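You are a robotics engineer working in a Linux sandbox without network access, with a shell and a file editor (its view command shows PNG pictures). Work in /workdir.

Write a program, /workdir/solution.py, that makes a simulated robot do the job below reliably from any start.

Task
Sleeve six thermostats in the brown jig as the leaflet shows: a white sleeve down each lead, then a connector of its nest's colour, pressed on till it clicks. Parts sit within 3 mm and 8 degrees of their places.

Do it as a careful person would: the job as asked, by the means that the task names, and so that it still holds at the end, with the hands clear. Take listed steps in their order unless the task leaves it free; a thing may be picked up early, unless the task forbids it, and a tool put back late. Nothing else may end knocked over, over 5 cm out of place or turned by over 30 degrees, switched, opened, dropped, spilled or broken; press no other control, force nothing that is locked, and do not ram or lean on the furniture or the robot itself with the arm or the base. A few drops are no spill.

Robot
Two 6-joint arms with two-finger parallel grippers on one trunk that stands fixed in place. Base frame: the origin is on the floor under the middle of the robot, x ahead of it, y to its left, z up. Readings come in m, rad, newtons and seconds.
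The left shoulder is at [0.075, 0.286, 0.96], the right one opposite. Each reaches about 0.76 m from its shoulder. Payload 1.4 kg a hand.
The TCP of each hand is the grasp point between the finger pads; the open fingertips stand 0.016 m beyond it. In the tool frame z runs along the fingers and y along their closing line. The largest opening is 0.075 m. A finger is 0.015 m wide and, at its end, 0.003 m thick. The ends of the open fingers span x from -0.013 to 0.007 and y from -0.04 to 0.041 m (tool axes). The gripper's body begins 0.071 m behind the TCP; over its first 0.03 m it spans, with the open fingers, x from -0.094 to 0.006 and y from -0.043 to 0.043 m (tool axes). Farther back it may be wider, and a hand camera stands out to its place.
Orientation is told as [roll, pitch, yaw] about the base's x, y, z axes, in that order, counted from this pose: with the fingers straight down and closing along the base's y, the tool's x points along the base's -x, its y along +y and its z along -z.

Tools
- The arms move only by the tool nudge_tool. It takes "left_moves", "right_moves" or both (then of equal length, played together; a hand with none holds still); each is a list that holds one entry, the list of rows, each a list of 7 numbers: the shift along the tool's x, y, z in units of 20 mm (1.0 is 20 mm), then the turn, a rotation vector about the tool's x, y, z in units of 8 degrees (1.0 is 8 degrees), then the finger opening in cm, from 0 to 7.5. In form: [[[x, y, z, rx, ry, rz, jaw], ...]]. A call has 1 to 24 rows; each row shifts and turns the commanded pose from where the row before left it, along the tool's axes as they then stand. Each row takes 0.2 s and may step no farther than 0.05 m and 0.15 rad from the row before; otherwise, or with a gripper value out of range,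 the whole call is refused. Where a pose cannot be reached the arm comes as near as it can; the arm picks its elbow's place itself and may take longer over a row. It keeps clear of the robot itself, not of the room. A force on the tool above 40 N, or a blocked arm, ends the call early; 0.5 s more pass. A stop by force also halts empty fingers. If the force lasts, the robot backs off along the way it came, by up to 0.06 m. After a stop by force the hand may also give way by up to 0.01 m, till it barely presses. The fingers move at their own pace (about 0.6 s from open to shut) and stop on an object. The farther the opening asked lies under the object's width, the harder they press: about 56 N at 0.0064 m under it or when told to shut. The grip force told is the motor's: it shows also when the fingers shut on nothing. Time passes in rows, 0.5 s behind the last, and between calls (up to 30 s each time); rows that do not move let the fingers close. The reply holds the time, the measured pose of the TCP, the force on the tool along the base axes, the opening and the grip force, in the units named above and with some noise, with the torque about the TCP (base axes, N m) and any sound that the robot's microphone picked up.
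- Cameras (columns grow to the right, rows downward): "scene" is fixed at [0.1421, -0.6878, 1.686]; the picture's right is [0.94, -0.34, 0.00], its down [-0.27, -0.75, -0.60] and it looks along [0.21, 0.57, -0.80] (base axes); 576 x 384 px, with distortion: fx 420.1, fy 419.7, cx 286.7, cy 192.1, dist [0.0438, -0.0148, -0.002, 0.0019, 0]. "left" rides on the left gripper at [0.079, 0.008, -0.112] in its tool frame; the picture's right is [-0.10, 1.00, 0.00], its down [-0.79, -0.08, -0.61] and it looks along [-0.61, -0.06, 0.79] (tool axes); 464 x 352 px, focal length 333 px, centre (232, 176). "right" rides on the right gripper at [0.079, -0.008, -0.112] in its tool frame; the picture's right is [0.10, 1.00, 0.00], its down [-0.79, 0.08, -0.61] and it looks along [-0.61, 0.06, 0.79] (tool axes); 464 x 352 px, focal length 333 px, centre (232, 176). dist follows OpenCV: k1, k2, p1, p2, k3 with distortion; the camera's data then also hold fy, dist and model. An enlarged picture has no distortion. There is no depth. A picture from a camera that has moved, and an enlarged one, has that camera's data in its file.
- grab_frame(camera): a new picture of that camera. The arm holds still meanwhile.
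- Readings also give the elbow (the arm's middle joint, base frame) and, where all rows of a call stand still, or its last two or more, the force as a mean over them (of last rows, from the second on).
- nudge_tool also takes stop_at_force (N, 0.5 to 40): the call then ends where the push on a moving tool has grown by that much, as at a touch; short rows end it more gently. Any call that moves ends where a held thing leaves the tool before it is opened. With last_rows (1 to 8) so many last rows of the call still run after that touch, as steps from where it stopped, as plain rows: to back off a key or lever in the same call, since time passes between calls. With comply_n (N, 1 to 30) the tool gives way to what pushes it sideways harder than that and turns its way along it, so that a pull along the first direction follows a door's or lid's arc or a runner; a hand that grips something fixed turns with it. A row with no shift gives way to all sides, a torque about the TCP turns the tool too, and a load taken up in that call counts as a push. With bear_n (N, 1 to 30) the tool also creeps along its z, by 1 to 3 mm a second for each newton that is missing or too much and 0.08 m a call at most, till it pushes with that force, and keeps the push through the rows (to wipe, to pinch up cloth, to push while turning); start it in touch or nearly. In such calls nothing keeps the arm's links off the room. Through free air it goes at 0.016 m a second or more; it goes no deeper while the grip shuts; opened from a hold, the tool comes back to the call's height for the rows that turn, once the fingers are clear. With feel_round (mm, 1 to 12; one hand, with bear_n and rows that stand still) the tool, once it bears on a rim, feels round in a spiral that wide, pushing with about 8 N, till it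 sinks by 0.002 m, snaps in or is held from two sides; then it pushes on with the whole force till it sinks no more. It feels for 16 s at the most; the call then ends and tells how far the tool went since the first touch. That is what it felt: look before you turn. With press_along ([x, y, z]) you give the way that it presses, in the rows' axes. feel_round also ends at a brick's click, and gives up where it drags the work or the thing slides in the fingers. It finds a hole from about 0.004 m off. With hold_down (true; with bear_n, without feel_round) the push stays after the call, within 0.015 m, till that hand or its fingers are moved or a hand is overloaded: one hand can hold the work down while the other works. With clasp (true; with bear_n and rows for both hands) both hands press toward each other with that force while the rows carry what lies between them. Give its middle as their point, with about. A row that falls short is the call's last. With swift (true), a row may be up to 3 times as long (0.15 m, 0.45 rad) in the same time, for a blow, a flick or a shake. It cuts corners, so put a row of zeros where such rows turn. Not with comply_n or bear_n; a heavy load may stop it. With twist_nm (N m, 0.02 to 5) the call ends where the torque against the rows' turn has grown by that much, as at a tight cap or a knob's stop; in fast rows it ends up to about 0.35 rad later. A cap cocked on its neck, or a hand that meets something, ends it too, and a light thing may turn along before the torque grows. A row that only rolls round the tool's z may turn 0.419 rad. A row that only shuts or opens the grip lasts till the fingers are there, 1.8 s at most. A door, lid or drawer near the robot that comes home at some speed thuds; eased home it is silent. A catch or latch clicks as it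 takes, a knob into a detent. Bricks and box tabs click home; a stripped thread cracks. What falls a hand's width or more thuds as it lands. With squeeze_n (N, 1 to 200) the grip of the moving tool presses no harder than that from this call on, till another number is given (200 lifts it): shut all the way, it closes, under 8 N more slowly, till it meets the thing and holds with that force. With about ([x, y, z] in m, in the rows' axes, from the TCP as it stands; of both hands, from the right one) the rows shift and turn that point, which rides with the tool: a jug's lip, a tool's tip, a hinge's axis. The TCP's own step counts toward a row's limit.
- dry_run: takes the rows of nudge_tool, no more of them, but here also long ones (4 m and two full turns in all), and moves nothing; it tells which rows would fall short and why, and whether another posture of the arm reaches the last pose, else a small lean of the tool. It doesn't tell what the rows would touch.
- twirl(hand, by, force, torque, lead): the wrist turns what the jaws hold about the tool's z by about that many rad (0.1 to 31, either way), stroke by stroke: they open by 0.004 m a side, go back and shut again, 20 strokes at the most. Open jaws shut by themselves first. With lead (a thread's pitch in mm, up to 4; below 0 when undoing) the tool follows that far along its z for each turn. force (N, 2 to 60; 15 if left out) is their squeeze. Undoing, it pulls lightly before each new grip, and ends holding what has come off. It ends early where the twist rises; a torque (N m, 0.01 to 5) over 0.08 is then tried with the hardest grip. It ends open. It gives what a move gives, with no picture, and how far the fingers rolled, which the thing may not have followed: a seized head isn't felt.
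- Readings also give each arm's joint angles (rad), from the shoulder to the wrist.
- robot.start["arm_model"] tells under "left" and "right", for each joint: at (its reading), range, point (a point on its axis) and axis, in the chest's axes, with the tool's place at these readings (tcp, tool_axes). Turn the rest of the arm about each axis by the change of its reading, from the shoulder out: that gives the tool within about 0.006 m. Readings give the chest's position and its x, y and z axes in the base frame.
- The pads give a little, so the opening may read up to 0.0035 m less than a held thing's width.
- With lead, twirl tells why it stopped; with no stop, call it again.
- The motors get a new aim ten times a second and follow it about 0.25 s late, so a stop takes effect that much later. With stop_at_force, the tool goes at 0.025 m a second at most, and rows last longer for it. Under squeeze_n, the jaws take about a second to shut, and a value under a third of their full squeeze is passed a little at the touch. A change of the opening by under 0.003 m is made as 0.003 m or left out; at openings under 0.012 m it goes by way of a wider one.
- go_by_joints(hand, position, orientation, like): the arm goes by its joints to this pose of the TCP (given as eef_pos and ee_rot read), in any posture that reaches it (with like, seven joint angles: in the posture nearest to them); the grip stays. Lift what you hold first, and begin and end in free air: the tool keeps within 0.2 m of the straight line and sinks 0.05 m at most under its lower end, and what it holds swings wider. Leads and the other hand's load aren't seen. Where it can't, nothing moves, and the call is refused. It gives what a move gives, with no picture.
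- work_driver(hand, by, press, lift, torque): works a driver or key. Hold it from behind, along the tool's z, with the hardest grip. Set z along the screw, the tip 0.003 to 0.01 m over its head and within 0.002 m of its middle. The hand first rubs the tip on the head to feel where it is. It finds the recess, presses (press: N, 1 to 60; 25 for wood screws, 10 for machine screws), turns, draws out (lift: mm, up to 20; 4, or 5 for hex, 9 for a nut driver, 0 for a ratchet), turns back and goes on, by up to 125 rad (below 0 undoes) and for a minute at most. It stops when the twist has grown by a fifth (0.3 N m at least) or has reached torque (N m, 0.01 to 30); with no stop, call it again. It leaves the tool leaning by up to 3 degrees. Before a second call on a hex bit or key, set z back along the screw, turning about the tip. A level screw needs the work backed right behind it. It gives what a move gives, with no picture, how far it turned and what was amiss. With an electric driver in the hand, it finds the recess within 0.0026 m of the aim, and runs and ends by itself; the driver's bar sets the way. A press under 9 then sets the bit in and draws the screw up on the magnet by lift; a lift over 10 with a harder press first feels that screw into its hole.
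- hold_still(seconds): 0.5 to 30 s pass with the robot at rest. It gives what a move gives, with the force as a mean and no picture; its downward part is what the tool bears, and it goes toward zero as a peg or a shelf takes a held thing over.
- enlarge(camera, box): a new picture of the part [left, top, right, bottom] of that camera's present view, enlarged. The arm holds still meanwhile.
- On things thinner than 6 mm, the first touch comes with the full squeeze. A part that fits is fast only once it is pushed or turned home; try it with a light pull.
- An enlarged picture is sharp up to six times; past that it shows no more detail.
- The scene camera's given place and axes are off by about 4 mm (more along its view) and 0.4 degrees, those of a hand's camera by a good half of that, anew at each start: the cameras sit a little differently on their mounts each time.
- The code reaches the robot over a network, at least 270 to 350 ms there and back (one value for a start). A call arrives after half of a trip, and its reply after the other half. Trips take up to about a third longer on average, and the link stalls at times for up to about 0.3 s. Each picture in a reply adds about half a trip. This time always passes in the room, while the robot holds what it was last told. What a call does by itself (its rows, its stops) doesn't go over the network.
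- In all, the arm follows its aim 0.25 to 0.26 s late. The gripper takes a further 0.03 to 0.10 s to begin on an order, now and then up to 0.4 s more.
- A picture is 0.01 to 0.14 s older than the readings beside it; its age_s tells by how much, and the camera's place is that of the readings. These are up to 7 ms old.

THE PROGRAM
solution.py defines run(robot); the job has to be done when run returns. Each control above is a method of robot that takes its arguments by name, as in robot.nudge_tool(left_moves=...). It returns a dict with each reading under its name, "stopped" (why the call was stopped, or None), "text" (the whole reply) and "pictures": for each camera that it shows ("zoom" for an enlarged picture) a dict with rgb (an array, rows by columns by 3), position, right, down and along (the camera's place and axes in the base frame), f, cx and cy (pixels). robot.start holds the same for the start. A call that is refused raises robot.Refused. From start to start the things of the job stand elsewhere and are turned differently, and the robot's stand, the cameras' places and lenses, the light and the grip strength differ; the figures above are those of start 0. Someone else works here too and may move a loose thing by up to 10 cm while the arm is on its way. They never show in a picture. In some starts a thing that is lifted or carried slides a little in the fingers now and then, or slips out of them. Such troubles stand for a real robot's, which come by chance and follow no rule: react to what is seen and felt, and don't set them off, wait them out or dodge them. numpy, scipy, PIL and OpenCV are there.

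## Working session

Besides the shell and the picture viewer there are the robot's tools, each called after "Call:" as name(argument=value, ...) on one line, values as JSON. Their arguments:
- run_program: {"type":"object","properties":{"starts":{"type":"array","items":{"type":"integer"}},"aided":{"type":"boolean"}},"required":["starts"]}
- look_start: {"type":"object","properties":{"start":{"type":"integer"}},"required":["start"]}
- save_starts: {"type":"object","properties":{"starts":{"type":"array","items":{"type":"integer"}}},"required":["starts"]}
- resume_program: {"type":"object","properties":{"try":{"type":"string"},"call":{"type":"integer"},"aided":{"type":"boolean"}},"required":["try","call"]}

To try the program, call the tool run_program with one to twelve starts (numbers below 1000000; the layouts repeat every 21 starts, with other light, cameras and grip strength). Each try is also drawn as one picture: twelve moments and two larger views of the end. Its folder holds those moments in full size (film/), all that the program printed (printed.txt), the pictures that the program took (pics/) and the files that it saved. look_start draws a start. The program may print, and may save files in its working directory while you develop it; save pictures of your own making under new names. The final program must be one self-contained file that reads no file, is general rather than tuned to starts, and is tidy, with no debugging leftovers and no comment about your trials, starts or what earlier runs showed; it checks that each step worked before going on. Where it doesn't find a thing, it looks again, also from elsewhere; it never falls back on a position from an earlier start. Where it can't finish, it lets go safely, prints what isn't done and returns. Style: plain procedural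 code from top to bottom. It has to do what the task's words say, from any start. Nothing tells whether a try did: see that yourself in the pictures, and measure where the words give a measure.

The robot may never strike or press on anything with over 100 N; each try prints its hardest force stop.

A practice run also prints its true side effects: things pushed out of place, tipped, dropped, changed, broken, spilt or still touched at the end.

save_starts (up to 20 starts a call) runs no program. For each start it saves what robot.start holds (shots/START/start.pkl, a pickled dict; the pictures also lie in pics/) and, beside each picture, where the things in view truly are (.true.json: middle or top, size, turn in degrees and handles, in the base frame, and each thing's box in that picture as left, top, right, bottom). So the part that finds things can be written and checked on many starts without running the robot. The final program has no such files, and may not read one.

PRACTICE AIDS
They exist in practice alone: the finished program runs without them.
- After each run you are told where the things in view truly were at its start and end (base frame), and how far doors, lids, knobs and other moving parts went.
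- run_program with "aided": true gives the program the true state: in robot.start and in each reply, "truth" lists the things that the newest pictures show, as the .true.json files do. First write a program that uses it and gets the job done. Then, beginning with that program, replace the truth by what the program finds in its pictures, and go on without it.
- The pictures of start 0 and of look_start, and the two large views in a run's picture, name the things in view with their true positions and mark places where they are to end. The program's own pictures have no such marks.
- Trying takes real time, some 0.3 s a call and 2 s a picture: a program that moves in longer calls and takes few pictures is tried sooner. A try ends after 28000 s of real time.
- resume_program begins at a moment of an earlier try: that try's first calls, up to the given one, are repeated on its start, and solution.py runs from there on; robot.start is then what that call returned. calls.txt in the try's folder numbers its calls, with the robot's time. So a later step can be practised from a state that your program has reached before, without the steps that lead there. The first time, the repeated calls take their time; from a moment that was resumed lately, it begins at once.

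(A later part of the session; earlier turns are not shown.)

```bash
cd /workdir && cat src/30_move* src/40_see*
```

```text
# ---------------------------------------------------------------- moving

# Spread of what makes the true hand differ from its reading: joint offsets, sag of the
# joints under the arm's weight, and the shift and tilt of the arm's foot.
ERROR_SPREAD = np.r_[np.full(6, 1.5 * DEG), np.full(4, 2.0 * DEG), np.full(3, 8 * MM), np.full(2, 0.3 * DEG)]
SWING_PLAY = 0.15 * DEG
CRUISE = TABLE + 0.135
PAD_GIVE = 3.5 * MM


def error_basis(arm, p, axes):
    """Shift and turn of the hand (6 rows) for each kind of error (columns)."""
    joints = posture(arm, p, axes)[2]
    across = joints["across"]
    hinges = [(UP, arm["base"]), (across, joints["shoulder"]), (across, joints["elbow"]), (across, joints["knuckle"]),
              (joints["pivot"], joints["wrist"]), (axes[:, 2], joints["wrist"])]
    columns = [np.r_[np.cross(axis, p - at), axis] for axis, at in hinges]
    weight = joints["wrist"] + 0.05 * axes[:, 2]
    columns += [columns[i] * dot(np.cross(weight - hinges[i][1], -UP), hinges[i][0]) / lever
                for i, lever in ((1, 0.5), (2, 0.4), (3, 0.2), (4, 0.2))]
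    columns += [np.r_[e, 0, 0, 0] for e in np.eye(3)]
    columns += [np.r_[np.cross(e, p - arm["base"]), e] for e in np.eye(3)[:2]]
    return np.array(columns).T


def pose_error(arm, p, axes):
    basis = error_basis(arm, p, axes)
    return basis @ arm["errors"] + basis[:, 0] * arm["slack"]


def follow_swing(arm, p, axes):
    """The arm trails its first motor by the play of the gear."""
    swing = heading(p + axes @ arm["wrist"] - arm["base"])
    arm["slack"] = np.clip(arm["slack"] - wrap(swing - arm.get("swing", swing)), -SWING_PLAY, SWING_PLAY)
    arm["swing"] = swing


def learn_errors(arm, reading, tool, information):
    """Fit the arm's errors to all the times that its camera saw where the hand truly was; the newest counts most."""
    basis = error_basis(arm, *reading)
    error = np.r_[tool[0] - reading[0], turn_of(tool[1] @ reading[1].T)] - basis[:, 0] * arm["slack"]
    to_camera = np.eye(6)
    to_camera[:3, 3:] = np.cross(np.eye(3), tool[1] @ arm["mount"][0]).T
    doubt = np.linalg.inv(to_camera.T @ information @ to_camera + np.diag(np.repeat([400.0, 4.0], 3)))
    arm["sightings"] = arm["sightings"][-40:] + [(basis, error, doubt)]
    total, pull = np.diag(1 / ERROR_SPREAD ** 2), np.zeros(len(ERROR_SPREAD))
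    for age, (basis, error, doubt) in enumerate(reversed(arm["sightings"])):
        weight = np.linalg.inv(doubt + np.diag(np.repeat([0.5 * MM, 0.15 * DEG], 3) ** 2) * (1 + age))
        total, pull = total + basis.T @ weight @ basis, pull + basis.T @ weight @ error
    arm["errors"] = np.linalg.solve(total, pull)


def true_pose(arm, reading):
    error = pose_error(arm, *reading)
    return reading[0] + error[:3], turn(error[3:]) @ reading[1]


def reading_for(arm, p, axes):
    error = pose_error(arm, p, axes)
    error = pose_error(arm, p - error[:3], turn(-error[3:]) @ axes)
    return p - error[:3], turn(-error[3:]) @ axes


def tool_pose(arm):
    return true_pose(arm, arm["reading"])


def take_readings(reply):
    world["clock"] = reply["clock"]
    for side, arm in arms.items():
        arm["reading"] = (np.array(reply[side + "_eef_pos"]),
                          Rotation.from_euler("xyz", reply[side + "_ee_rot"]).as_matrix() @ TOOL_DOWN)
        follow_swing(arm, *arm["reading"])
        arm["opening"] = reply[side + "_opening"]
        arm["force"] = np.array(reply[side + "_contact_force"])


def play(arm, poses, rest=0, **options):
    """Send the commanded pose through these poses, told as readings. Returns the last reply."""
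    rows = []
    for p, axes in poses:
        rows.append([*local(arm["aim"], p) / 0.02, *turn_of(arm["aim"][1].T @ axes) / (8 * DEG), arm["jaw"] * 100])
        arm["aim"] = (p, axes)
    for p, axes in poses[:-2]:
        follow_swing(arm, p, axes)
    rows += [[0, 0, 0, 0, 0, 0, arm["jaw"] * 100]] * rest
    for first in range(0, len(rows), 24):
        moves = {arm["side"] + "_moves": [np.array(rows[first:first + 24], float).tolist()]}
        try:
            reply = world["robot"].nudge_tool(**moves, **options)
        except world["robot"].Refused as refusal:
            arm["aim"] = arm["reading"]
            raise Trouble("a move was refused: %s" % refusal) from None
        take_readings(reply)
        if reply["stopped"]:
            log("STOPPED", arm["side"], reply["stopped"], arm["force"]) #dbg
            arm["aim"] = arm["reading"]
            break
    if arm["load"] is not None and arm["opening"] < arm["width"] - PAD_GIVE:
        raise Trouble("a part slipped out of the %s hand" % arm["side"])
    return reply


def straight(start, goal, pace=0.03, swing=0.12):
    spin = turn_of(goal[1] @ start[1].T)
    count = int(max(norm(goal[0] - start[0]) / pace, norm(spin) / swing)) + 1
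    return [(start[0] + t * (goal[0] - start[0]), turn(t * spin) @ start[1]) for t in np.arange(1, count + 1) / count]


def by_joints(arm, start, goal):
    first, last = posture(arm, *start)[0], posture(arm, *goal)[0]
    count = 2
    while True:
        poses = [pose_at(arm, first + t * (last - first)) for t in np.linspace(0, 1, count + 1)]
        excess = max(max(norm(b[0] - a[0]) / 0.04, norm(turn_of(b[1] @ a[1].T)) / 0.14) for a, b in zip(poses, poses[1:]))
        if excess <= 1:
            return poses[1:]
        count = int(count * excess) + 1


def stacked(poses):
    return np.array([pose[0] for pose in poses]), np.array([pose[1] for pose in poses])


def way_up(arm, pose, height):
    """Poses from this one on till all of the hand is above the height: straight up, then drawn in and leant if the joints
    need that. None if the hand cannot get so high."""
    p, axes = pose
    out, room = unit(flat(p - arm["base"])), joint_room(arm, p, axes) - 0.001
    choices = [(pull, lean) for pull in np.arange(0, 0.21, 0.02) for lean in np.arange(-30, 41, 10) * DEG]
    choices.sort(key=lambda c: c[0] + 0.1 * abs(c[1]))
    turned = turn(np.array([lean * np.cross(out, UP) for _, lean in choices])) @ axes
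    points = np.array([p - pull * out for pull, _ in choices])
    points[:, 2] += np.maximum(height - lowest_point(arm, points, turned), 0)
    good = np.flatnonzero(joint_room(arm, points, turned) > min(0.06, room))
    if not len(good):
        return None
    upright = straight(pose, (flat(p) + points[good[0], 2] * UP, axes), 0.02)
    poses = [pose] + upright[:np.cumprod(joint_room(arm, *stacked(upright)) > min(0.06, room)).sum()]
    return poses + straight(poses[-1], (points[good[0]], turned[good[0]]), 0.02)


def way_is_free(arm, poses, tight):
    """The way must keep its distance, less of it if tight; it may be about as close to things as its two ends are."""
    p, axes = stacked(poses)
    p, axes = np.vstack([p, (p[1:] + p[:-1]) / 2]), np.vstack([axes, axes[1:]])
    ends = [0, len(poses) - 1]
    room = joint_room(arm, p, axes)
    if room.min() < min(0.02, room[ends].min() - (0.03 if tight else 0.001)):
        return False
    wanted, slack = ((1 * MM, 3 * MM), 4 * MM) if tight else ((6 * MM, 10 * MM), 1 * MM)
    return all(gaps.min() > min(least, gaps[ends].min() - slack) for gaps, least in zip(clearance(arm, p, axes, arm["jaw"]), wanted))


def find_way(arm, goal, tight=False):
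    """The legs of a free way, each a list of poses; None if there is no such way."""
    start = tool_pose(arm)
    if norm(goal[0] - start[0]) < 0.07 and norm(turn_of(goal[1] @ start[1].T)) < 0.5:
        if way_is_free(arm, [start] + straight(start, goal, 0.01), False):
            return [straight(start, goal)]
    swings = [posture(arm, *pose)[0][0] for pose in (start, goal)]
    tucked = [[], [pose_at(arm, [np.mean(swings), 0.1, 1.5, 1.0, 0, 0])],
              [pose_at(arm, [swing, -0.4, 1.8, 1.0, 0, 0]) for swing in swings]]
    for between in tucked:
        for height in (CRUISE, CRUISE + 0.04, CRUISE + 0.1):
            up, down = way_up(arm, start, height), way_up(arm, goal, height)
            if up is None or down is None:
                continue
            stops = [up[-1]] + between + [down[-1]]
            middle = sum((by_joints(arm, a, b) for a, b in zip(stops, stops[1:])), [])
            if lowest_point(arm, *stacked(middle)).min() > CRUISE - 0.012 and way_is_free(arm, up + middle + down[::-1], tight):
                return [up[1:] + middle] + [down[-2::-1]] * int(norm(down[-1][0] - goal[0]) > 5 * MM)
    return None


def follow(arm, poses, within):
    """Go through poses and come to rest near the last one."""
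    for _ in range(4):
        arm["aim"] = arm["reading"]
        readings = [arm["aim"]]
        for pose in poses:
            readings += straight(readings[-1], reading_for(arm, *pose), 0.048, 0.148)
        if play(arm, readings[1:-1] + straight(readings[-2], readings[-1], 0.008, 0.05), 1)["stopped"]:
            raise Trouble("the %s arm was stopped on its way" % arm["side"])
        here, poses = tool_pose(arm), poses[-1:]
        if norm(poses[0][0] - here[0]) < within and norm(turn_of(poses[0][1] @ here[1].T)) < 2 * DEG:
            return
    log("off goal", arm["side"], (poses[0][0] - here[0]) / MM, turn_of(poses[0][1] @ here[1].T) / DEG) #dbg
    if norm(poses[0][0] - here[0]) > 2 * within:
        raise Trouble("the %s arm did not get to its goal" % arm["side"])


def travel(arm, p, axes):
    """Take the hand to a pose through free air, over the top of the things on the bench."""
    other = other_arm(arm)
    may_yield = not arm["parking"] and other["load"] is None
    for swing in [None] + [swing for swing in PARKING_SWINGS if may_yield and swing > other["parked"]]:
        if swing:
            park(other, swing)
        last_try = not may_yield or other["parked"] >= PARKING_SWINGS[-1]
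        if arms_gap(arm, p, axes, arm["jaw"], other, tool_pose(other))[0] > (0.012 if last_try else 0.025):
            legs = find_way(arm, (p, axes)) or (last_try or other["parked"]) and find_way(arm, (p, axes), True)
            if legs:
                arm["parked"] = 0
                for leg in legs:
                    follow(arm, leg, 4 * MM if len(legs) > 1 else 10 * MM)
                return
    raise Trouble("no free way for the %s arm" % arm["side"])


def park(arm, swing=PARKING_SWINGS[0]):
    """Fold the arm up to its own side, out of the way of the other one and of the scene camera."""
    if arm["parked"] == swing:
        return
    arm["parking"] = True
    try:
        travel(arm, *parked_pose(arm, swing))
    finally:
        arm["parking"] = False
    arm["parked"] = swing


def step(arm, shift=np.zeros(3), spin=np.zeros(3), about=None, pace=0.01, rest=0, **options):
    """Shift the commanded pose, and turn it about a point."""
    p, axes = arm["aim"]
    lever = np.zeros(3) if about is None else tool_pose(arm)[0] - about
    goal = (p + shift + turn(spin) @ lever - lever, turn(spin) @ axes)
    return play(arm, straight(arm["aim"], goal, pace), rest, **options)


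def set_jaw(arm, opening, **options):
    arm["jaw"] = opening
    return play(arm, [], 1, **options)


# ---------------------------------------------------------------- pictures

def project(view, points):
    inside = local(view["pose"], points)
    return view["centre"] + view["f"] * inside[..., :2] / np.maximum(inside[..., 2:], 1e-3)


def rays(view, pixels):
    slope = (np.asarray(pixels, float) - view["centre"]) / view["f"]
    return unit(np.concatenate([slope, np.ones_like(slope[..., :1])], -1) @ view["pose"][1].T)


def on_level(view, pixels, height):
    ray = rays(view, pixels)
    return view["pose"][0] + ray * (height - view["pose"][0][2]) / np.minimum(ray[..., 2:], -1e-6)


def pixels_per_metre(view, point):
    return view["f"] / local(view["pose"], point)[..., 2]


def in_picture(view, pixels, margin=2):
    size = np.array(view["rgb"].shape[1::-1])
    return np.all((pixels >= margin) & (pixels <= size - 1 - margin), -1)


def sample(image, pixels, outside=0.0):
    shape = pixels.shape[:-1]
    count = int(np.prod(shape))
    padded = np.zeros((-(-count // 1000) * 1000, 2), np.float32)
    padded[:count] = np.clip(pixels.reshape(-1, 2), -9, 9999)
    values = cv2.remap(image, padded.reshape(-1, 1000, 2), None, cv2.INTER_LINEAR, borderValue=(outside,) * 3)
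    return values.reshape((-1,) + image.shape[2:])[:count].reshape(shape + image.shape[2:])


def ramp(x, low, high):
    return np.clip((x - low) / (high - low), 0, 1)


def new_view(picture, white, pose=None):
    """A picture with its camera, and how much each pixel has of the colours that matter."""
    rgb = picture["rgb"].astype(np.float32) * white.astype(np.float32)
    logs = np.log(cv2.GaussianBlur(rgb, (0, 0), 0.6) + 8)
    warm, cold = logs[..., 0] - logs[..., 1], logs[..., 2] - logs[..., 1]
    lens = np.stack([picture["right"], picture["down"], picture["along"]], 1)
    view = dict(rgb=rgb, grey=rgb.mean(2), warm=warm, cold=cold, f=picture["f"], arm=None,
                centre=np.array([picture["cx"], picture["cy"]]) - 0.5,
                pose=pose or (np.array(picture["position"]), Rotation.from_matrix(lens).as_matrix()),
                red=ramp(warm + cold, 0.35, 0.7), blue=ramp(cold - warm, 0.35, 0.7),
                yellow=ramp(-cold - 1.5 * warm, 0.1, 0.35), free=np.ones(rgb.shape[:2], np.float32))
    view["brown"] = ramp(warm, 0.14, 0.3) * (1 - view["red"]) * (1 - view["yellow"])
    return view


def camera_pose(arm, tool):
    return placed(tool, arm["mount"][0] + arm["shift"]), tool[1] @ arm["mount"][1]


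def tool_of(arm, camera, shift):
    axes = camera[1] @ arm["mount"][1].T
    return camera[0] - axes @ (arm["mount"][0] + shift), axes


def finger_outlines(opening):
    corners = [(7, 16, 3), (-6, 16, 3), (7, -12, 7), (-34, -12, 7), (7, -55, 25), (-95, -50, 25)]
    for sign in (-1, 1):
        for rows in (corners[:4], corners[2:]):
            yield np.array([(x, sign * (opening / MM / 2 + y), z) for x, z, thick in rows for y in (0, thick)]) * MM
    yield np.array([(x, y, z) for x in (7, -95) for y in (-65, 65) for z in (-60, -80)]) * MM


def blank_out(weights, view, points, nearest=0.02):
    if local(view["pose"], points)[:, 2].min() > nearest:
        hull = cv2.convexHull(np.clip(project(view, points), -9999, 9999).round().astype(np.int32))
        cv2.fillConvexPoly(weights, hull, 0.0)


def hand_view(arm, picture):
    view = new_view(picture, arm["white"])
    view["reading"] = tool_of(arm, view["pose"], np.zeros(3))
    tool = true_pose(arm, view["reading"])
    view["pose"], view["arm"] = camera_pose(arm, tool), arm
    for outline in finger_outlines(arm["opening"]):
        blank_out(view["free"], view, placed(tool, outline), -1)
    view["free"] = cv2.erode(view["free"], np.ones((2 * int(view["f"] / 200) + 1,) * 2, np.uint8))
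    return view


def camera_of(arm):
    """A hand's camera as it stands now, or the scene camera if arm is None."""
    whole = world["robot"].start["pictures"][arm["side"] if arm else "scene"]
    pose = camera_pose(arm, tool_pose(arm)) if arm else world["scene"]
    return dict(pose=pose, f=whole["f"], centre=np.array([whole["cx"], whole["cy"]]), rgb=whole["rgb"])


def look(arm, point=None, zoom=1.0):
    """A picture from a hand's camera, or from the scene camera if arm is None, enlarged about a point."""
    name = arm["side"] if arm else "scene"
    size = np.array(camera_of(arm)["rgb"].shape[1::-1])
    middle = size / 2 if point is None else project(camera_of(arm), point)
    span = np.round(size / zoom)
    corner = np.clip(np.round(middle - span / 2), 0, size - span)
    if arm and zoom == 1:
        picture = world["robot"].grab_frame(camera=name)["pictures"][name]
    else:
        picture = world["robot"].enlarge(camera=name, box=[int(x) for x in (*corner, *(corner + span))])["pictures"]["zoom"]
    view = hand_view(arm, picture) if arm else new_view(picture, world["white"], world["scene"])
    keep(view, picture) #dbg
    return view


def look_closely(arm, point, width):
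    """A picture that is enlarged so as to show about this width round a point."""
    camera = camera_of(arm)
    return look(arm, point, np.clip(camera["rgb"].shape[1] / (pixels_per_metre(camera, point) * width), 1, 6))
def keep(view, picture): #dbg
    world["shots"] = view["n"] = world.get("shots", 0) + 1 #dbg
    arm = view["arm"] #dbg
    pickle.dump(dict(picture=picture, pose=view["pose"], reading=view.get("reading"), clock=world.get("clock"), arm=arm and {k: v for k, v in arm.items() if k != "sightings"}, world={k: v for k, v in world.items() if k != "robot"}), open("v%03d.pkl" % view["n"], "wb")) #dbg


def white_balance(rgb):
    """Gains that make the bench grey; it fills most of a picture of the work."""
    pixels = rgb.reshape(-1, 3).astype(float) + 8
    cast = np.median(np.log(pixels / pixels[:, 1:2]), axis=0)
    return np.exp(-cast)


def fit_edges(view, outline, x, spread, reaches, image=None):
    """Fit the numbers x so that the outline comes to lie on edges of the picture.

    outline(x) gives pixels (n, 2, 2): points and their neighbours along the edge. spread is how far x
    may be off, reaches how far (pixels) an edge is sought in each round. Returns x, its information
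    matrix, and for each point how far it lies from its edge (inf with no edge, nan if out of sight).
    """
    image = cv2.GaussianBlur(view["rgb"] if image is None else image, (0, 0), 0.7)
    image = image.reshape(image.shape[:2] + (-1,))
    first, prior = np.array(x, float), np.diag(1 / np.square(spread))
    x = first.copy()
    for reach in reaches:
        pixels = outline(x)
        along = unit(pixels[:, 1] - pixels[:, 0])
        normal = np.stack([-along[:, 1], along[:, 0]], 1)
        offsets = np.arange(-reach - 1, reach + 1.01, 0.25)
        line = pixels[:, :1] + normal[:, None] * offsets[:, None]
        profile = np.mean([sample(image, line + t * along[:, None]) for t in (-1, 0, 1)], 0).reshape(len(line), len(offsets), -1)
        slope = norm(profile[:, 8:] - profile[:, :-8]) * (1 - 0.3 * (offsets[4:-4] / reach) ** 2)
        best = slope.argmax(1)
        found, strength = offsets[4:-4][best], slope.max(1)
        seen = (sample(view["free"], pixels[:, 0] + normal * found[:, None]) > 0.99) & in_picture(view, pixels[:, 0], 4)
        usable = seen * ramp(strength, 5, 20) * (best > 0) * (best < slope.shape[1] - 1)
        slopes = jacobian(lambda y: dot(outline(y)[:, 0], normal), x)[1]
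        change = np.zeros(len(x))
        for width in np.geomspace(reach, max(reach / 4, 0.5), 6):
            weights = usable / (1 + ((found - slopes @ change) / width) ** 2) ** 2 / (1 + width) ** 2
            information = (slopes.T * weights) @ slopes
            change = np.linalg.solve(information + prior, slopes.T @ (weights * found) + prior @ (first - x))
        x = x + change
    miss = np.where(usable > 0.2, abs(found - slopes @ change), np.inf)
    return x, information, np.where(seen, miss, np.nan)


def edge_line(a, b, count):
    points = np.array(a) + np.linspace(0.1, 0.9, count)[:, None] * (np.array(b) - np.array(a))
    return np.stack([points, points + 0.1 * MM * unit(np.array(b) - np.array(a))], 1)


def edge_box(x, y, z, counts):
    """Edges of a level rectangle; counts are the points on a side along x and on one along y."""
    lines = [edge_line((x[0], at, z), (x[1], at, z), counts[0]) for at in y]
    return np.vstack(lines + [edge_line((at, y[0], z), (at, y[1], z), counts[1]) for at in x])


def edge_ring(middle, radius, count):
    angles = np.arange(count)[:, None] * 2 * np.pi / count + np.array([0, 0.02])
    return np.array(middle) + radius * np.stack([np.cos(angles), np.sin(angles), 0 * angles], -1)
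```

```bash
cd /workdir && cat src/50_bench* src/60_parts*
```

```text
# ---------------------------------------------------------------- the jig, the holder and the leaflet

# The jig's frame lies in its top, amid the nests; y runs along the row, the coloured dots lie at -x.
DOTS = np.array([(-21 * MM, y, 0) for y in NEST_Y])
JIG_EDGES = np.vstack([edge_box((-32 * MM, 24 * MM), (-156 * MM, 156 * MM), 0, (8, 50))]
                      + [edge_box((-9.6 * MM, 9.6 * MM), (y - 15.6 * MM, y + 15.6 * MM), 0, (5, 7)) for y in NEST_Y]
                      + [edge_ring(middle, 7 * MM, 16) for middle in DOTS])
HOLDER_EDGES = np.vstack([edge_box((-84 * MM, 84 * MM), (-62 * MM, 62 * MM), 0, (24, 18))]
                         + [edge_ring(middle, 5.3 * MM, 12) for middle in HOLDER_HOLES])
LEAFLET_SIZE, LEAFLET_LEAN = (0.421, 0.304), 29.5 * DEG


def grid(xs, ys, z=0.0):
    return np.stack(np.broadcast_arrays(np.asarray(xs)[:, None], np.asarray(ys)[None], z), -1)


def level_frame(x, height):
    return np.array([x[0], x[1], height]), yawed(x[2])


def jig_score(view, pixels_of):
    """How well the picture shows the jig where pixels_of puts the points of the jig's frame."""
    def mean(name, points):
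        return sample(view[name] * view["free"], pixels_of(points.reshape(-1, 3))).mean(-1)

    ys = np.linspace(-150, 150, 26) * MM
    score = mean("brown", grid(np.array([-8, 12, 20]) * MM, ys))
    score = score - mean("brown", grid(np.array([-44, 36]) * MM, ys))
    score = score - 0.3 * mean("brown", grid(np.array([-20, 0, 20]) * MM, np.array([-172, 172]) * MM))
    for middle, colour in zip(DOTS, world.get("colours", [None] * 6)):
        spot = middle + grid(np.array([-3, 3]) * MM, np.array([-3, 3]) * MM)
        score = score + (mean(colour, spot) if colour else sum(mean(name, spot) for name in COLOURS)) / 4
    return score


def find_jig(view):
    """Place and heading of the jig, sought all over the bench in front of the robot, or None."""
    xs, ys = np.arange(0.1, 0.9, 0.004), np.arange(-0.8, 0.8, 0.004)
    brown = sample(view["brown"] * view["free"], project(view, grid(xs, ys, JIG_TOP)))
    square = grid(np.arange(-50, 51) * 0.004, np.arange(-50, 51) * 0.004)
    guesses = []
    for angle in np.arange(0, 180, 3) * DEG:
        across, along = np.abs(square @ yawed(angle))[..., :2].transpose(2, 0, 1)
        inside = (across < 0.028) & (along < 0.156)
        around = (across < 0.05) & (along < 0.19) & ~inside
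        match = cv2.filter2D(brown, -1, (inside / inside.sum() - around / around.sum()).astype(np.float32),
                             borderType=cv2.BORDER_CONSTANT)
        i, j = np.unravel_index(match.argmax(), match.shape)
        guesses.append((match[i, j], xs[i], ys[j], angle))
    quality, x, y, angle = max(guesses)
    if quality < 0.25:
        return None
    near = np.array([(*(np.array([x, y, 0]) + yawed(a) @ [u, v, 0])[:2], a) for a in angle + np.array([-2, 0, 2, 178, 180, 182]) * DEG
                     for u in np.arange(-12, 13, 3) * MM for v in np.arange(-72, 73, 3) * MM])
    origins = np.c_[near[:, :2], np.full(len(near), JIG_TOP)]
    score = jig_score(view, lambda points: project(view, origins[:, None] + points @ yawed(near[:, 2]).transpose(0, 2, 1)))
    return near[score.argmax()] if score.max() > 0.9 else None


def fit_level(view, edges, x, height, reaches):
    x, _, miss = fit_edges(view, lambda y: project(view, placed(level_frame(y, height), edges)), x,
                           (0.01, 0.01, 0.05), reaches)
    return x, np.mean(miss < 1.2)


def dot_colours(view):
    spots = project(view, placed(world["jig"], DOTS[:, None] + edge_ring((0, 0, 0), 5 * MM, 12)[:, 0]))
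    return np.array([sample(view[name] * view["free"], spots).mean(1) for name in COLOURS]).T


def find_holder(view):
    """Place and heading of the holder, found by its six white sleeves, or None."""
    size = 2 * int(8 * MM * pixels_per_metre(view, world["jig"][0])) + 3
    pale = cv2.GaussianBlur(view["rgb"].min(2), (0, 0), 0.8)
    ridge = cv2.dilate(ramp(cv2.morphologyEx(pale, cv2.MORPH_TOPHAT, np.ones((size, size), np.uint8)), 25, 80),
                       np.ones((3, 3), np.uint8))
    xs, ys = np.arange(-0.2, 0.25, 0.002), np.arange(-0.55, 0.55, 0.002)
    feet = placed(world["jig"], grid(xs, ys, HOLDER_TOP - JIG_TOP))
    standing = np.mean([sample(ridge, project(view, feet + h * UP)) for h in np.arange(4, 50, 5) * MM], 0)
    standing -= 0.5 * np.mean([sample(ridge, project(view, feet + h * UP)) for h in np.array([-12, -7, 57, 62]) * MM], 0)
    match = np.mean([ndimage.shift(standing, -offset[:2] / 0.002, order=1) for offset in HOLDER_SLEEVES], 0)
    if match.max() < 0.45:
        return None
    return np.r_[feet[np.unravel_index(match.argmax(), match.shape)][:2], heading(world["jig"][1][:, 0])]


def leaflet_edges(inset):
    """The rim of the leaflet, in a level frame amid its lower edge."""
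    width, height = LEAFLET_SIZE[0] / 2 - inset, (inset, LEAFLET_SIZE[1] - inset)
    return edge_box(height, (-width, width), 0, (20, 20)) @ turn([0, LEAFLET_LEAN - 90 * DEG, 0]).T


def find_leaflet(view):
    """Place and heading of the leaflet that stands behind the jig, or None."""
    bench = np.median(sample(view["grey"], project(view, placed(world["jig"], edge_box((-0.06, 0.06), (-0.1, 0.2), -0.014, (9, 9))))))
    paper = cv2.GaussianBlur(ramp(view["rgb"].min(2) / bench, 1.4, 1.9), (0, 0), 1)
    x, y, angle = combinations(np.arange(0.08, 0.35, 0.01), np.arange(-0.3, 0.31, 0.015), np.arange(-24, 25, 4) * DEG)
    origins = placed(world["jig"], np.c_[x, y, np.full(len(x), TABLE - JIG_TOP)])
    axes = world["jig"][1] @ yawed(angle)
    inner, outer = (project(view, origins[:, None] + leaflet_edges(inset)[:, 0] @ axes.transpose(0, 2, 1)) for inset in (0.01, -0.01))
    score = ((sample(paper, inner) - sample(paper, outer)) * in_picture(view, outer)).mean(1)
    best = score.argmax()
    if score[best] < 0.25:
        return None
    return fit_level(view, leaflet_edges(0), np.r_[origins[best, :2], heading(axes[best, :, 0])], TABLE, (5, 3, 2))[0]


def moved_camera(view, x):
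    return dict(view, pose=(view["pose"][0] + x[:3], turn(x[3:]) @ view["pose"][1]))


def locate_camera(view, doubt=1.5 * DEG):
    """Correct a hand picture's camera pose by the jig in it. Tells whether that worked."""
    pixels = view["f"] * doubt
    reach = np.arange(-1, 1.01, min(0.25, view["f"] / 110 / pixels)) * pixels
    shifts = grid(reach, reach)[..., :2].reshape(-1, 1, 2)
    guesses = []
    for roll in np.arange(-(doubt // (2 * DEG)), doubt // (2 * DEG) + 1) * 2 * DEG:
        rolled = moved_camera(view, np.r_[0, 0, 0, roll * view["pose"][1][:, 2]])
        score = jig_score(view, lambda points: project(rolled, placed(world["jig"], points)) + shifts)
        score -= 0.02 * norm(shifts[:, 0]) / pixels
        swing = np.cross(rays(rolled, view["centre"] + shifts[score.argmax(), 0]), rolled["pose"][1][:, 2])
        guesses.append((score.max(), roll, turn_of(turn(swing) @ turn(roll * view["pose"][1][:, 2]))))
    score, _, spin = max(guesses)
    x = np.r_[0, 0, 0, spin if score > 0.3 else np.zeros(3)]
    edges = placed(world["jig"], JIG_EDGES)
    edges = edges[in_picture(view, project(moved_camera(view, x), edges[:, 0]), -20)]
    if len(edges) < 40:
        return False
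    scale = view["f"] / 333
    x, information, miss = fit_edges(view, lambda y: project(moved_camera(view, y), edges), x, np.r_[[0.01] * 3, [doubt] * 3],
                                     (8 * scale, 5 * scale, 3 * scale, 2 + scale / 2, 2))
    hits = np.sum(miss < 0.8 + 0.2 * scale)
    view["fit"] = (hits, np.sum(~np.isnan(miss)), x) #dbg
    if hits < 40 or hits < 0.5 * np.sum(~np.isnan(miss)):
        return False
    view["pose"], view["located"] = moved_camera(view, x)["pose"], True
    learn_errors(view["arm"], view["reading"], tool_of(view["arm"], view["pose"], view["arm"]["shift"]), information)
    return True


def calibrate_camera(arm):
    """Find how the camera sits on its mount, from the open fingertips against the light wall."""
    view = look(arm, tool_pose(arm)[0], 1.7)
    tool = true_pose(arm, view["reading"])
    tips = placed(tool, [(6 * MM, s * (arm["opening"] / 2 + 1.2 * MM), 15.7 * MM) for s in (-1, 1)])
    grey = cv2.GaussianBlur(view["grey"], (0, 0), 0.7)
    seen = []
    for u, v in project(view, tips).astype(int):
        left, top = max(u - 36, 0), max(v - 40, 0)
        patch = cv2.resize(grey[top:v + 50, left:u + 36], None, fx=4, fy=4, interpolation=cv2.INTER_CUBIC)
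        wall, finger = np.median(patch[:40]), np.percentile(patch, 5)
        labels = ndimage.label(patch < (wall + finger) / 2)[0]
        rows, columns = np.nonzero(labels == np.bincount(labels[-1], minlength=2)[1:].argmax() + 1)
        if wall < 1.6 * finger + 15 or len(rows) < 2000 or rows.min() < 8:
            return False
        end = rows < rows.min() + 10
        seen.append((np.array([columns[end].mean(), rows.min() - 0.5]) - 1.5) / 4 + (left, top))
    shift = np.zeros(3)
    for _ in range(3):
        miss, slopes = jacobian(lambda x: (project(view, tips - tool[1] @ x) - seen).ravel(), shift)
        shift -= np.linalg.lstsq(slopes, miss, rcond=None)[0]
    log("mount", arm["side"], shift / MM, miss) #dbg
    if norm(shift) > 9 * MM or norm(miss) > 4:
        return False
    arm["shift"] = arm["shift"] + shift
    return True


# ---------------------------------------------------------------- the parts in pictures

def block(x, y, z):
    return np.array([(a, b, c) for a in x for b in y for c in z]) * MM


def spindle(profile, x=0, y=0):
    """Points round a turned shape, given as pairs of height and radius in mm."""
    return np.vstack([edge_ring((x, y, z), radius, 16)[:, 0] for z, radius in profile]) * MM


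# A thermostat's frame lies amid its foot, x toward the grey screw. A connector's or a sleeve's lies in its lower
# end, z along it. Shapes are convex solids in drawing order: points, whether they have the part's colour, and
# for those that can hide the rest, the side from which they do.
LEAD_TOP, LEAD_RADIUS = 94 * MM, 1.2 * MM
SLEEVE_LENGTH, SLEEVE_RADIUS = 66 * MM, 2.5 * MM
CONNECTOR_LENGTH, CONNECTOR_RADIUS = 26 * MM, 4.5 * MM
SLEEVE_FOOT, CONNECTOR_DEPTH = 9 * MM, 12 * MM
SHAPES = dict(
    thermostat=[(block((-13, 13), (-6.5, 6.5), (5.5, 7)), 1, None),
                (block((-8, 4), (6.3, 7.6), (5, 8)), 1, None),
                (block((-2, 10), (-7.6, -6.3), (5, 8)), 1, None),
                (block((-14, -13), (-4.7, 4.7), (2, 7)), 1, None),
                (spindle([(7, 2), (8.5, 2)], 6, -1), 0, None),
                (spindle([(10, 1.2), (94, 1.2)]), 0, None),
                (block((-15, 15), (8.3, 9), (0, 9)), 0, (0, 1, 0)),
                (block((-15, 15), (-9, -8.3), (0, 9)), 0, (0, -1, 0)),
                (block((14.3, 15), (-9, 9), (0, 9)), 0, (1, 0, 0))],
    connector=[(spindle([(0, 4.5), (17, 4.5), (20, 3.5)]), 1, None),
               (spindle([(20, 2), (24.5, 2), (26, 1.1)]), 0, (0, 0, 1))])
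BALL = spindle([(-1, 0), (-0.7, 0.7), (0, 1), (0.7, 0.7), (1, 0)]) / MM
WIDTHS = dict(thermostat=2 * LEAD_RADIUS, sleeve=2 * SLEEVE_RADIUS, connector=2 * CONNECTOR_RADIUS)
MIDDLES = dict(thermostat=7 * MM * UP, connector=10 * MM * UP, sleeve=33 * MM * UP)


def middle_of(part):
    return placed(part["frame"], MIDDLES[part["kind"]])


def moved_frame(frame, x, about):
    spin = turn(x[3:])
    return about + x[:3] + spin @ (frame[0] - about), spin @ frame[1]


def hull_distance(pixels, spots):
    """How far spots lie outside the convex hull of pixels."""
    hull = pixels[cv2.convexHull(pixels.astype(np.float32), returnPoints=False)[:, 0]]
    along = np.roll(hull, -1, 0) - hull
    real = norm(along) > 1e-3
    normals = unit(along[real]) @ np.array([[0.0, -1.0], [1.0, 0.0]])
    return (spots @ normals.T - dot(hull[real], normals)).max(-1, initial=-1e3)


def paint(patch, kind, frame):
    image = np.zeros(patch["image"].shape)
    eye = local(frame, patch["pose"][0])
    for points, coloured, side in SHAPES[kind]:
        if side is None or dot(eye - points[0], np.array(side)) > 0:
            cover = np.clip(0.5 - hull_distance(project(patch, placed(frame, points)), patch["spots"]), 0, 1)
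            image += cover * (coloured - image)
    return image


def colour_strength(view, colour):
    warm, cold = view["warm"], view["cold"]
    return {"red": warm + cold - 0.15, "blue": cold - warm, "yellow": -cold - 1.2 * warm}[colour]


def off_dots(view, colour):
    """Weights that leave out the fingers, and the jig's dots of this colour."""
    weights = view["free"].copy()
    for middle, name in zip(DOTS, world["colours"]):
        if name == colour:
            blank_out(weights, view, placed(world["jig"], edge_ring(middle, 8.5 * MM, 20)[:, 0]))
    return weights


def unhidden(view, part):
    """The picture without what may hide a part or be taken for it: the other hand, and the other parts."""
    free, eye = view["free"].copy(), view["pose"][0]
    for arm in arms.values():
        if arm is not view["arm"]:
            for outline in finger_outlines(arm["opening"]):
                blank_out(free, view, placed(tool_pose(arm), outline))
    for other in world["parts"]:
        if other is not part and not other.get("held"):
            for a, b, radius in rods_of(other):
                if other.get("colour") == part.get("colour") or norm(b - eye) < norm(middle_of(part) - eye):
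                    blank_out(free, view, np.vstack([end + (radius + 0.7 * MM) * BALL for end in (a, b)]))
    return dict(view, free=free)


def cut_patch(view, part, margin, detail=2600):
    """The part's surroundings in a picture, scaled down, as the share that each pixel has of the part's colour."""
    corners = project(view, placed(part["frame"], SHAPES[part["kind"]][0][0]))
    scale = pixels_per_metre(view, middle_of(part))
    shrink = max(1, int(round(scale / detail)))
    low = np.clip(corners.min(0) - margin * scale, 0, None).astype(int)
    high = np.minimum(corners.max(0) + margin * scale, view["rgb"].shape[1::-1]).astype(int)
    size = (high - low) // shrink
    if size.min() < 6:
        return None

    def shrunk(image):
        image = image[low[1]:low[1] + size[1] * shrink, low[0]:low[0] + size[0] * shrink]
        return image.reshape(size[1], shrink, size[0], shrink).mean((1, 3))

    weights = shrunk(view["free"] if part.get("held") else off_dots(view, part["colour"]))
    strength = colour_strength(view, part["colour"])
    inside = shrunk(strength)[(shrunk(view[part["colour"]]) > 0.5) & (weights > 0.5)]
    if len(inside) < 8:
        return None
    level = np.median(inside)
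    return dict(pose=view["pose"], f=view["f"] / shrink, centre=(view["centre"] - low + 0.5) / shrink - 0.5,
                image=shrunk(ramp(strength, 0.25 * level, 0.6 * level)), weights=weights, level=level,
                strength=shrunk(strength), scale=scale / shrink, spots=np.moveaxis(np.indices(size[::-1])[::-1], 0, -1).astype(float))


def freedom(shifts=(), turns=()):
    return np.array([np.r_[v, 0, 0, 0] for v in shifts] + [np.r_[0, 0, 0, v] for v in turns])


ON_LEVEL = freedom(5 * MM * np.eye(3)[:2], [0.2 * UP])


def across_sight(view, part):
    """The ways in which one picture can tell that a part is off, if its height is not known better than its place."""
    side = across_view(view, middle_of(part))
    return freedom(5 * MM * np.array([side, np.cross(unit(middle_of(part) - view["pose"][0]), side)]), [0.2 * UP])


def fit_part(views, part, ways, reach=3 * MM):
    """The part's frame that best explains the pictures, and how well it does (0 to 1).

    ways holds the shifts and turns by which it may be off.
    """
    patches = [cut_patch(view, part, reach + 4 * MM) for view in views]
    if any(patch is None for patch in patches):
        return part["frame"], 0.0
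    x, about = np.zeros(len(ways)), middle_of(part)

    def painted(y):
        return [paint(patch, part["kind"], moved_frame(part["frame"], y @ ways, about)) for patch in patches]

    def misfit(y):
        return np.concatenate([(band * cv2.GaussianBlur((image - patch["image"]) * patch["weights"], (0, 0),
                                                        max(blur * patch["scale"], 0.6))).ravel()
                               for image, patch, band in zip(painted(y), patches, bands)])

    for blur in np.geomspace(reach / 1.5, 0.25 * MM, 6):
        bands = [ramp(cv2.GaussianBlur(image, (0, 0), max((blur + 0.5 * MM) * patch["scale"], 1)), 0, 0.05)
                 for image, patch in zip(painted(x), patches)]
        for _ in range(2):
            miss, slopes = jacobian(misfit, x, 2e-3)
            x -= np.linalg.solve(slopes.T @ slopes + 0.5 * np.eye(len(x)), slopes.T @ miss + 0.5 * x).clip(-1, 1)
    shares = [np.sum(np.minimum(image, patch["image"]) * patch["weights"])
              / max(np.sum(np.maximum(image, patch["image"] * band) * patch["weights"]), 0.4 * image.sum(), 1)
              for image, patch, band in zip(painted(x), patches, bands)]
    return moved_frame(part["frame"], x @ ways, about), min(shares)


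def across_view(view, point, direction=UP):
    """The direction square to both the line of sight and a rod."""
    return unit(np.cross(direction, point - view["pose"][0]))


def find_rod(view, a, b, radius, reach, slant):
    """How far a rod lies beside the line from a to b at both ends, and how clearly its two sides show (0 to 1)."""
    side, pitch = across_view(view, a, b - a), 0.05 * MM
    offsets = np.arange(-int((reach + radius + MM) / pitch), int((reach + radius + MM) / pitch) + 1) * pitch
    stations = np.linspace(0, 1, 60)
    pixels = project(view, a + stations[:, None, None] * (b - a) + offsets[:, None] * side)
    blur = max(0.1 * MM, 0.7 / pixels_per_metre(view, a)) / pitch
    strip = np.log(sample(view["rgb"], pixels) + 15)
    slope = norm(ndimage.gaussian_filter(strip, (1.2, blur, 0), order=(0, 1, 0))) * blur
    visible = ndimage.minimum_filter((sample(view["free"], pixels) > 0.99) & in_picture(view, pixels), (5, int(6 * blur)))
    edge = slope / (slope + 0.03) * visible
    half = int(round(radius / pitch))
    pair = np.sqrt(np.roll(edge, half, 1) * np.roll(edge, -half, 1))
    usable = (np.roll(visible, half, 1) & np.roll(visible, -half, 1))[:, len(offsets) // 2]
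    if usable.sum() < 8:
        return 0.0, 0.0, 0.0
    middle = stations[usable].mean()
    leans = np.arange(-int(slant / (2 * pitch)), int(slant / (2 * pitch)) + 1) * 2 * pitch
    places = np.flatnonzero(abs(offsets) <= reach)
    columns = places + np.round(np.multiply.outer(leans, stations[usable] - middle) / pitch).astype(int)[..., None]
    score = np.take_along_axis(pair[usable][None], columns.clip(0, len(offsets) - 1), 2).mean(1)
    weights = ramp(score, score.max() - 0.02, score.max())
    weights *= abs(places - places[score.max(0).argmax()]) < 0.5 * MM / pitch
    lean, place = weights.sum(1) @ leans / weights.sum(), weights.sum(0) @ offsets[places] / weights.sum()
    return place - middle * lean, place + (1 - middle) * lean, score.max()


def find_end(view, frame, radius, length, reach):
    """How far the lower end of a round part lies beside and above where it is thought to be, and how clearly it shows."""
    foot, axis = frame[0], frame[1][:, 2]
    side = across_view(view, foot, axis)
    near = np.cross(axis, side) * np.sign(np.cross(axis, side) @ (view["pose"][0] - foot))
    underside = (view["pose"][0] - foot) @ axis < -0.1 * norm(view["pose"][0] - foot)
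    angles = np.linspace(-1.3, 1.3, 16)[:, None, None] + np.array([0, 0.01])[:, None]
    arcs = [foot + radius * (np.sin(angles) * side + way * np.cos(angles) * near) for way in ((1, -1) if underside else (1,))]
    flanks = [edge_line(foot + way * radius * side, foot + way * radius * side + reaching * axis, 10)
              for reaching in (length, -4 * MM) for way in (-1, 1)]
    weights = np.r_[np.full(16 * len(arcs), 0.5 / 16 / len(arcs)), np.full(20, 0.5 / 20), np.full(20, -0.15 / 20)]
    pixels = project(view, np.vstack(arcs + flanks))
    along = unit(pixels[:, 1] - pixels[:, 0])
    steps = project(view, foot + MM * np.array([side, axis])) - project(view, foot)
    beside, above = (np.arange(-r, r + 1e-9, 0.15 * MM) for r in reach)
    shifts = grid(beside, above)[..., :2] / MM @ steps
    blur = max(0.8, 0.12 * MM * pixels_per_metre(view, foot))
    image = np.log(view["rgb"] + 15)
    slopes = [ndimage.gaussian_filter(image, (blur, blur, 0), order=order) * blur for order in ((0, 1, 0), (1, 0, 0))]
    score = 0
    for pixel, way, weight in zip(pixels[:, 0], along, weights):
        slope = norm(sample(slopes[0], pixel + shifts) * way[1] - sample(slopes[1], pixel + shifts) * way[0])
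        score = score + weight * slope / (slope + 0.04)
    i, j = np.unravel_index(score.argmax(), score.shape)
    peak = ramp(score, score.max() - 0.04, score.max()) * (norm(grid(beside - beside[i], above - above[j])) < 0.5 * MM)
    return peak.sum(1) @ beside / peak.sum(), peak.sum(0) @ above / peak.sum(), score.max()
```

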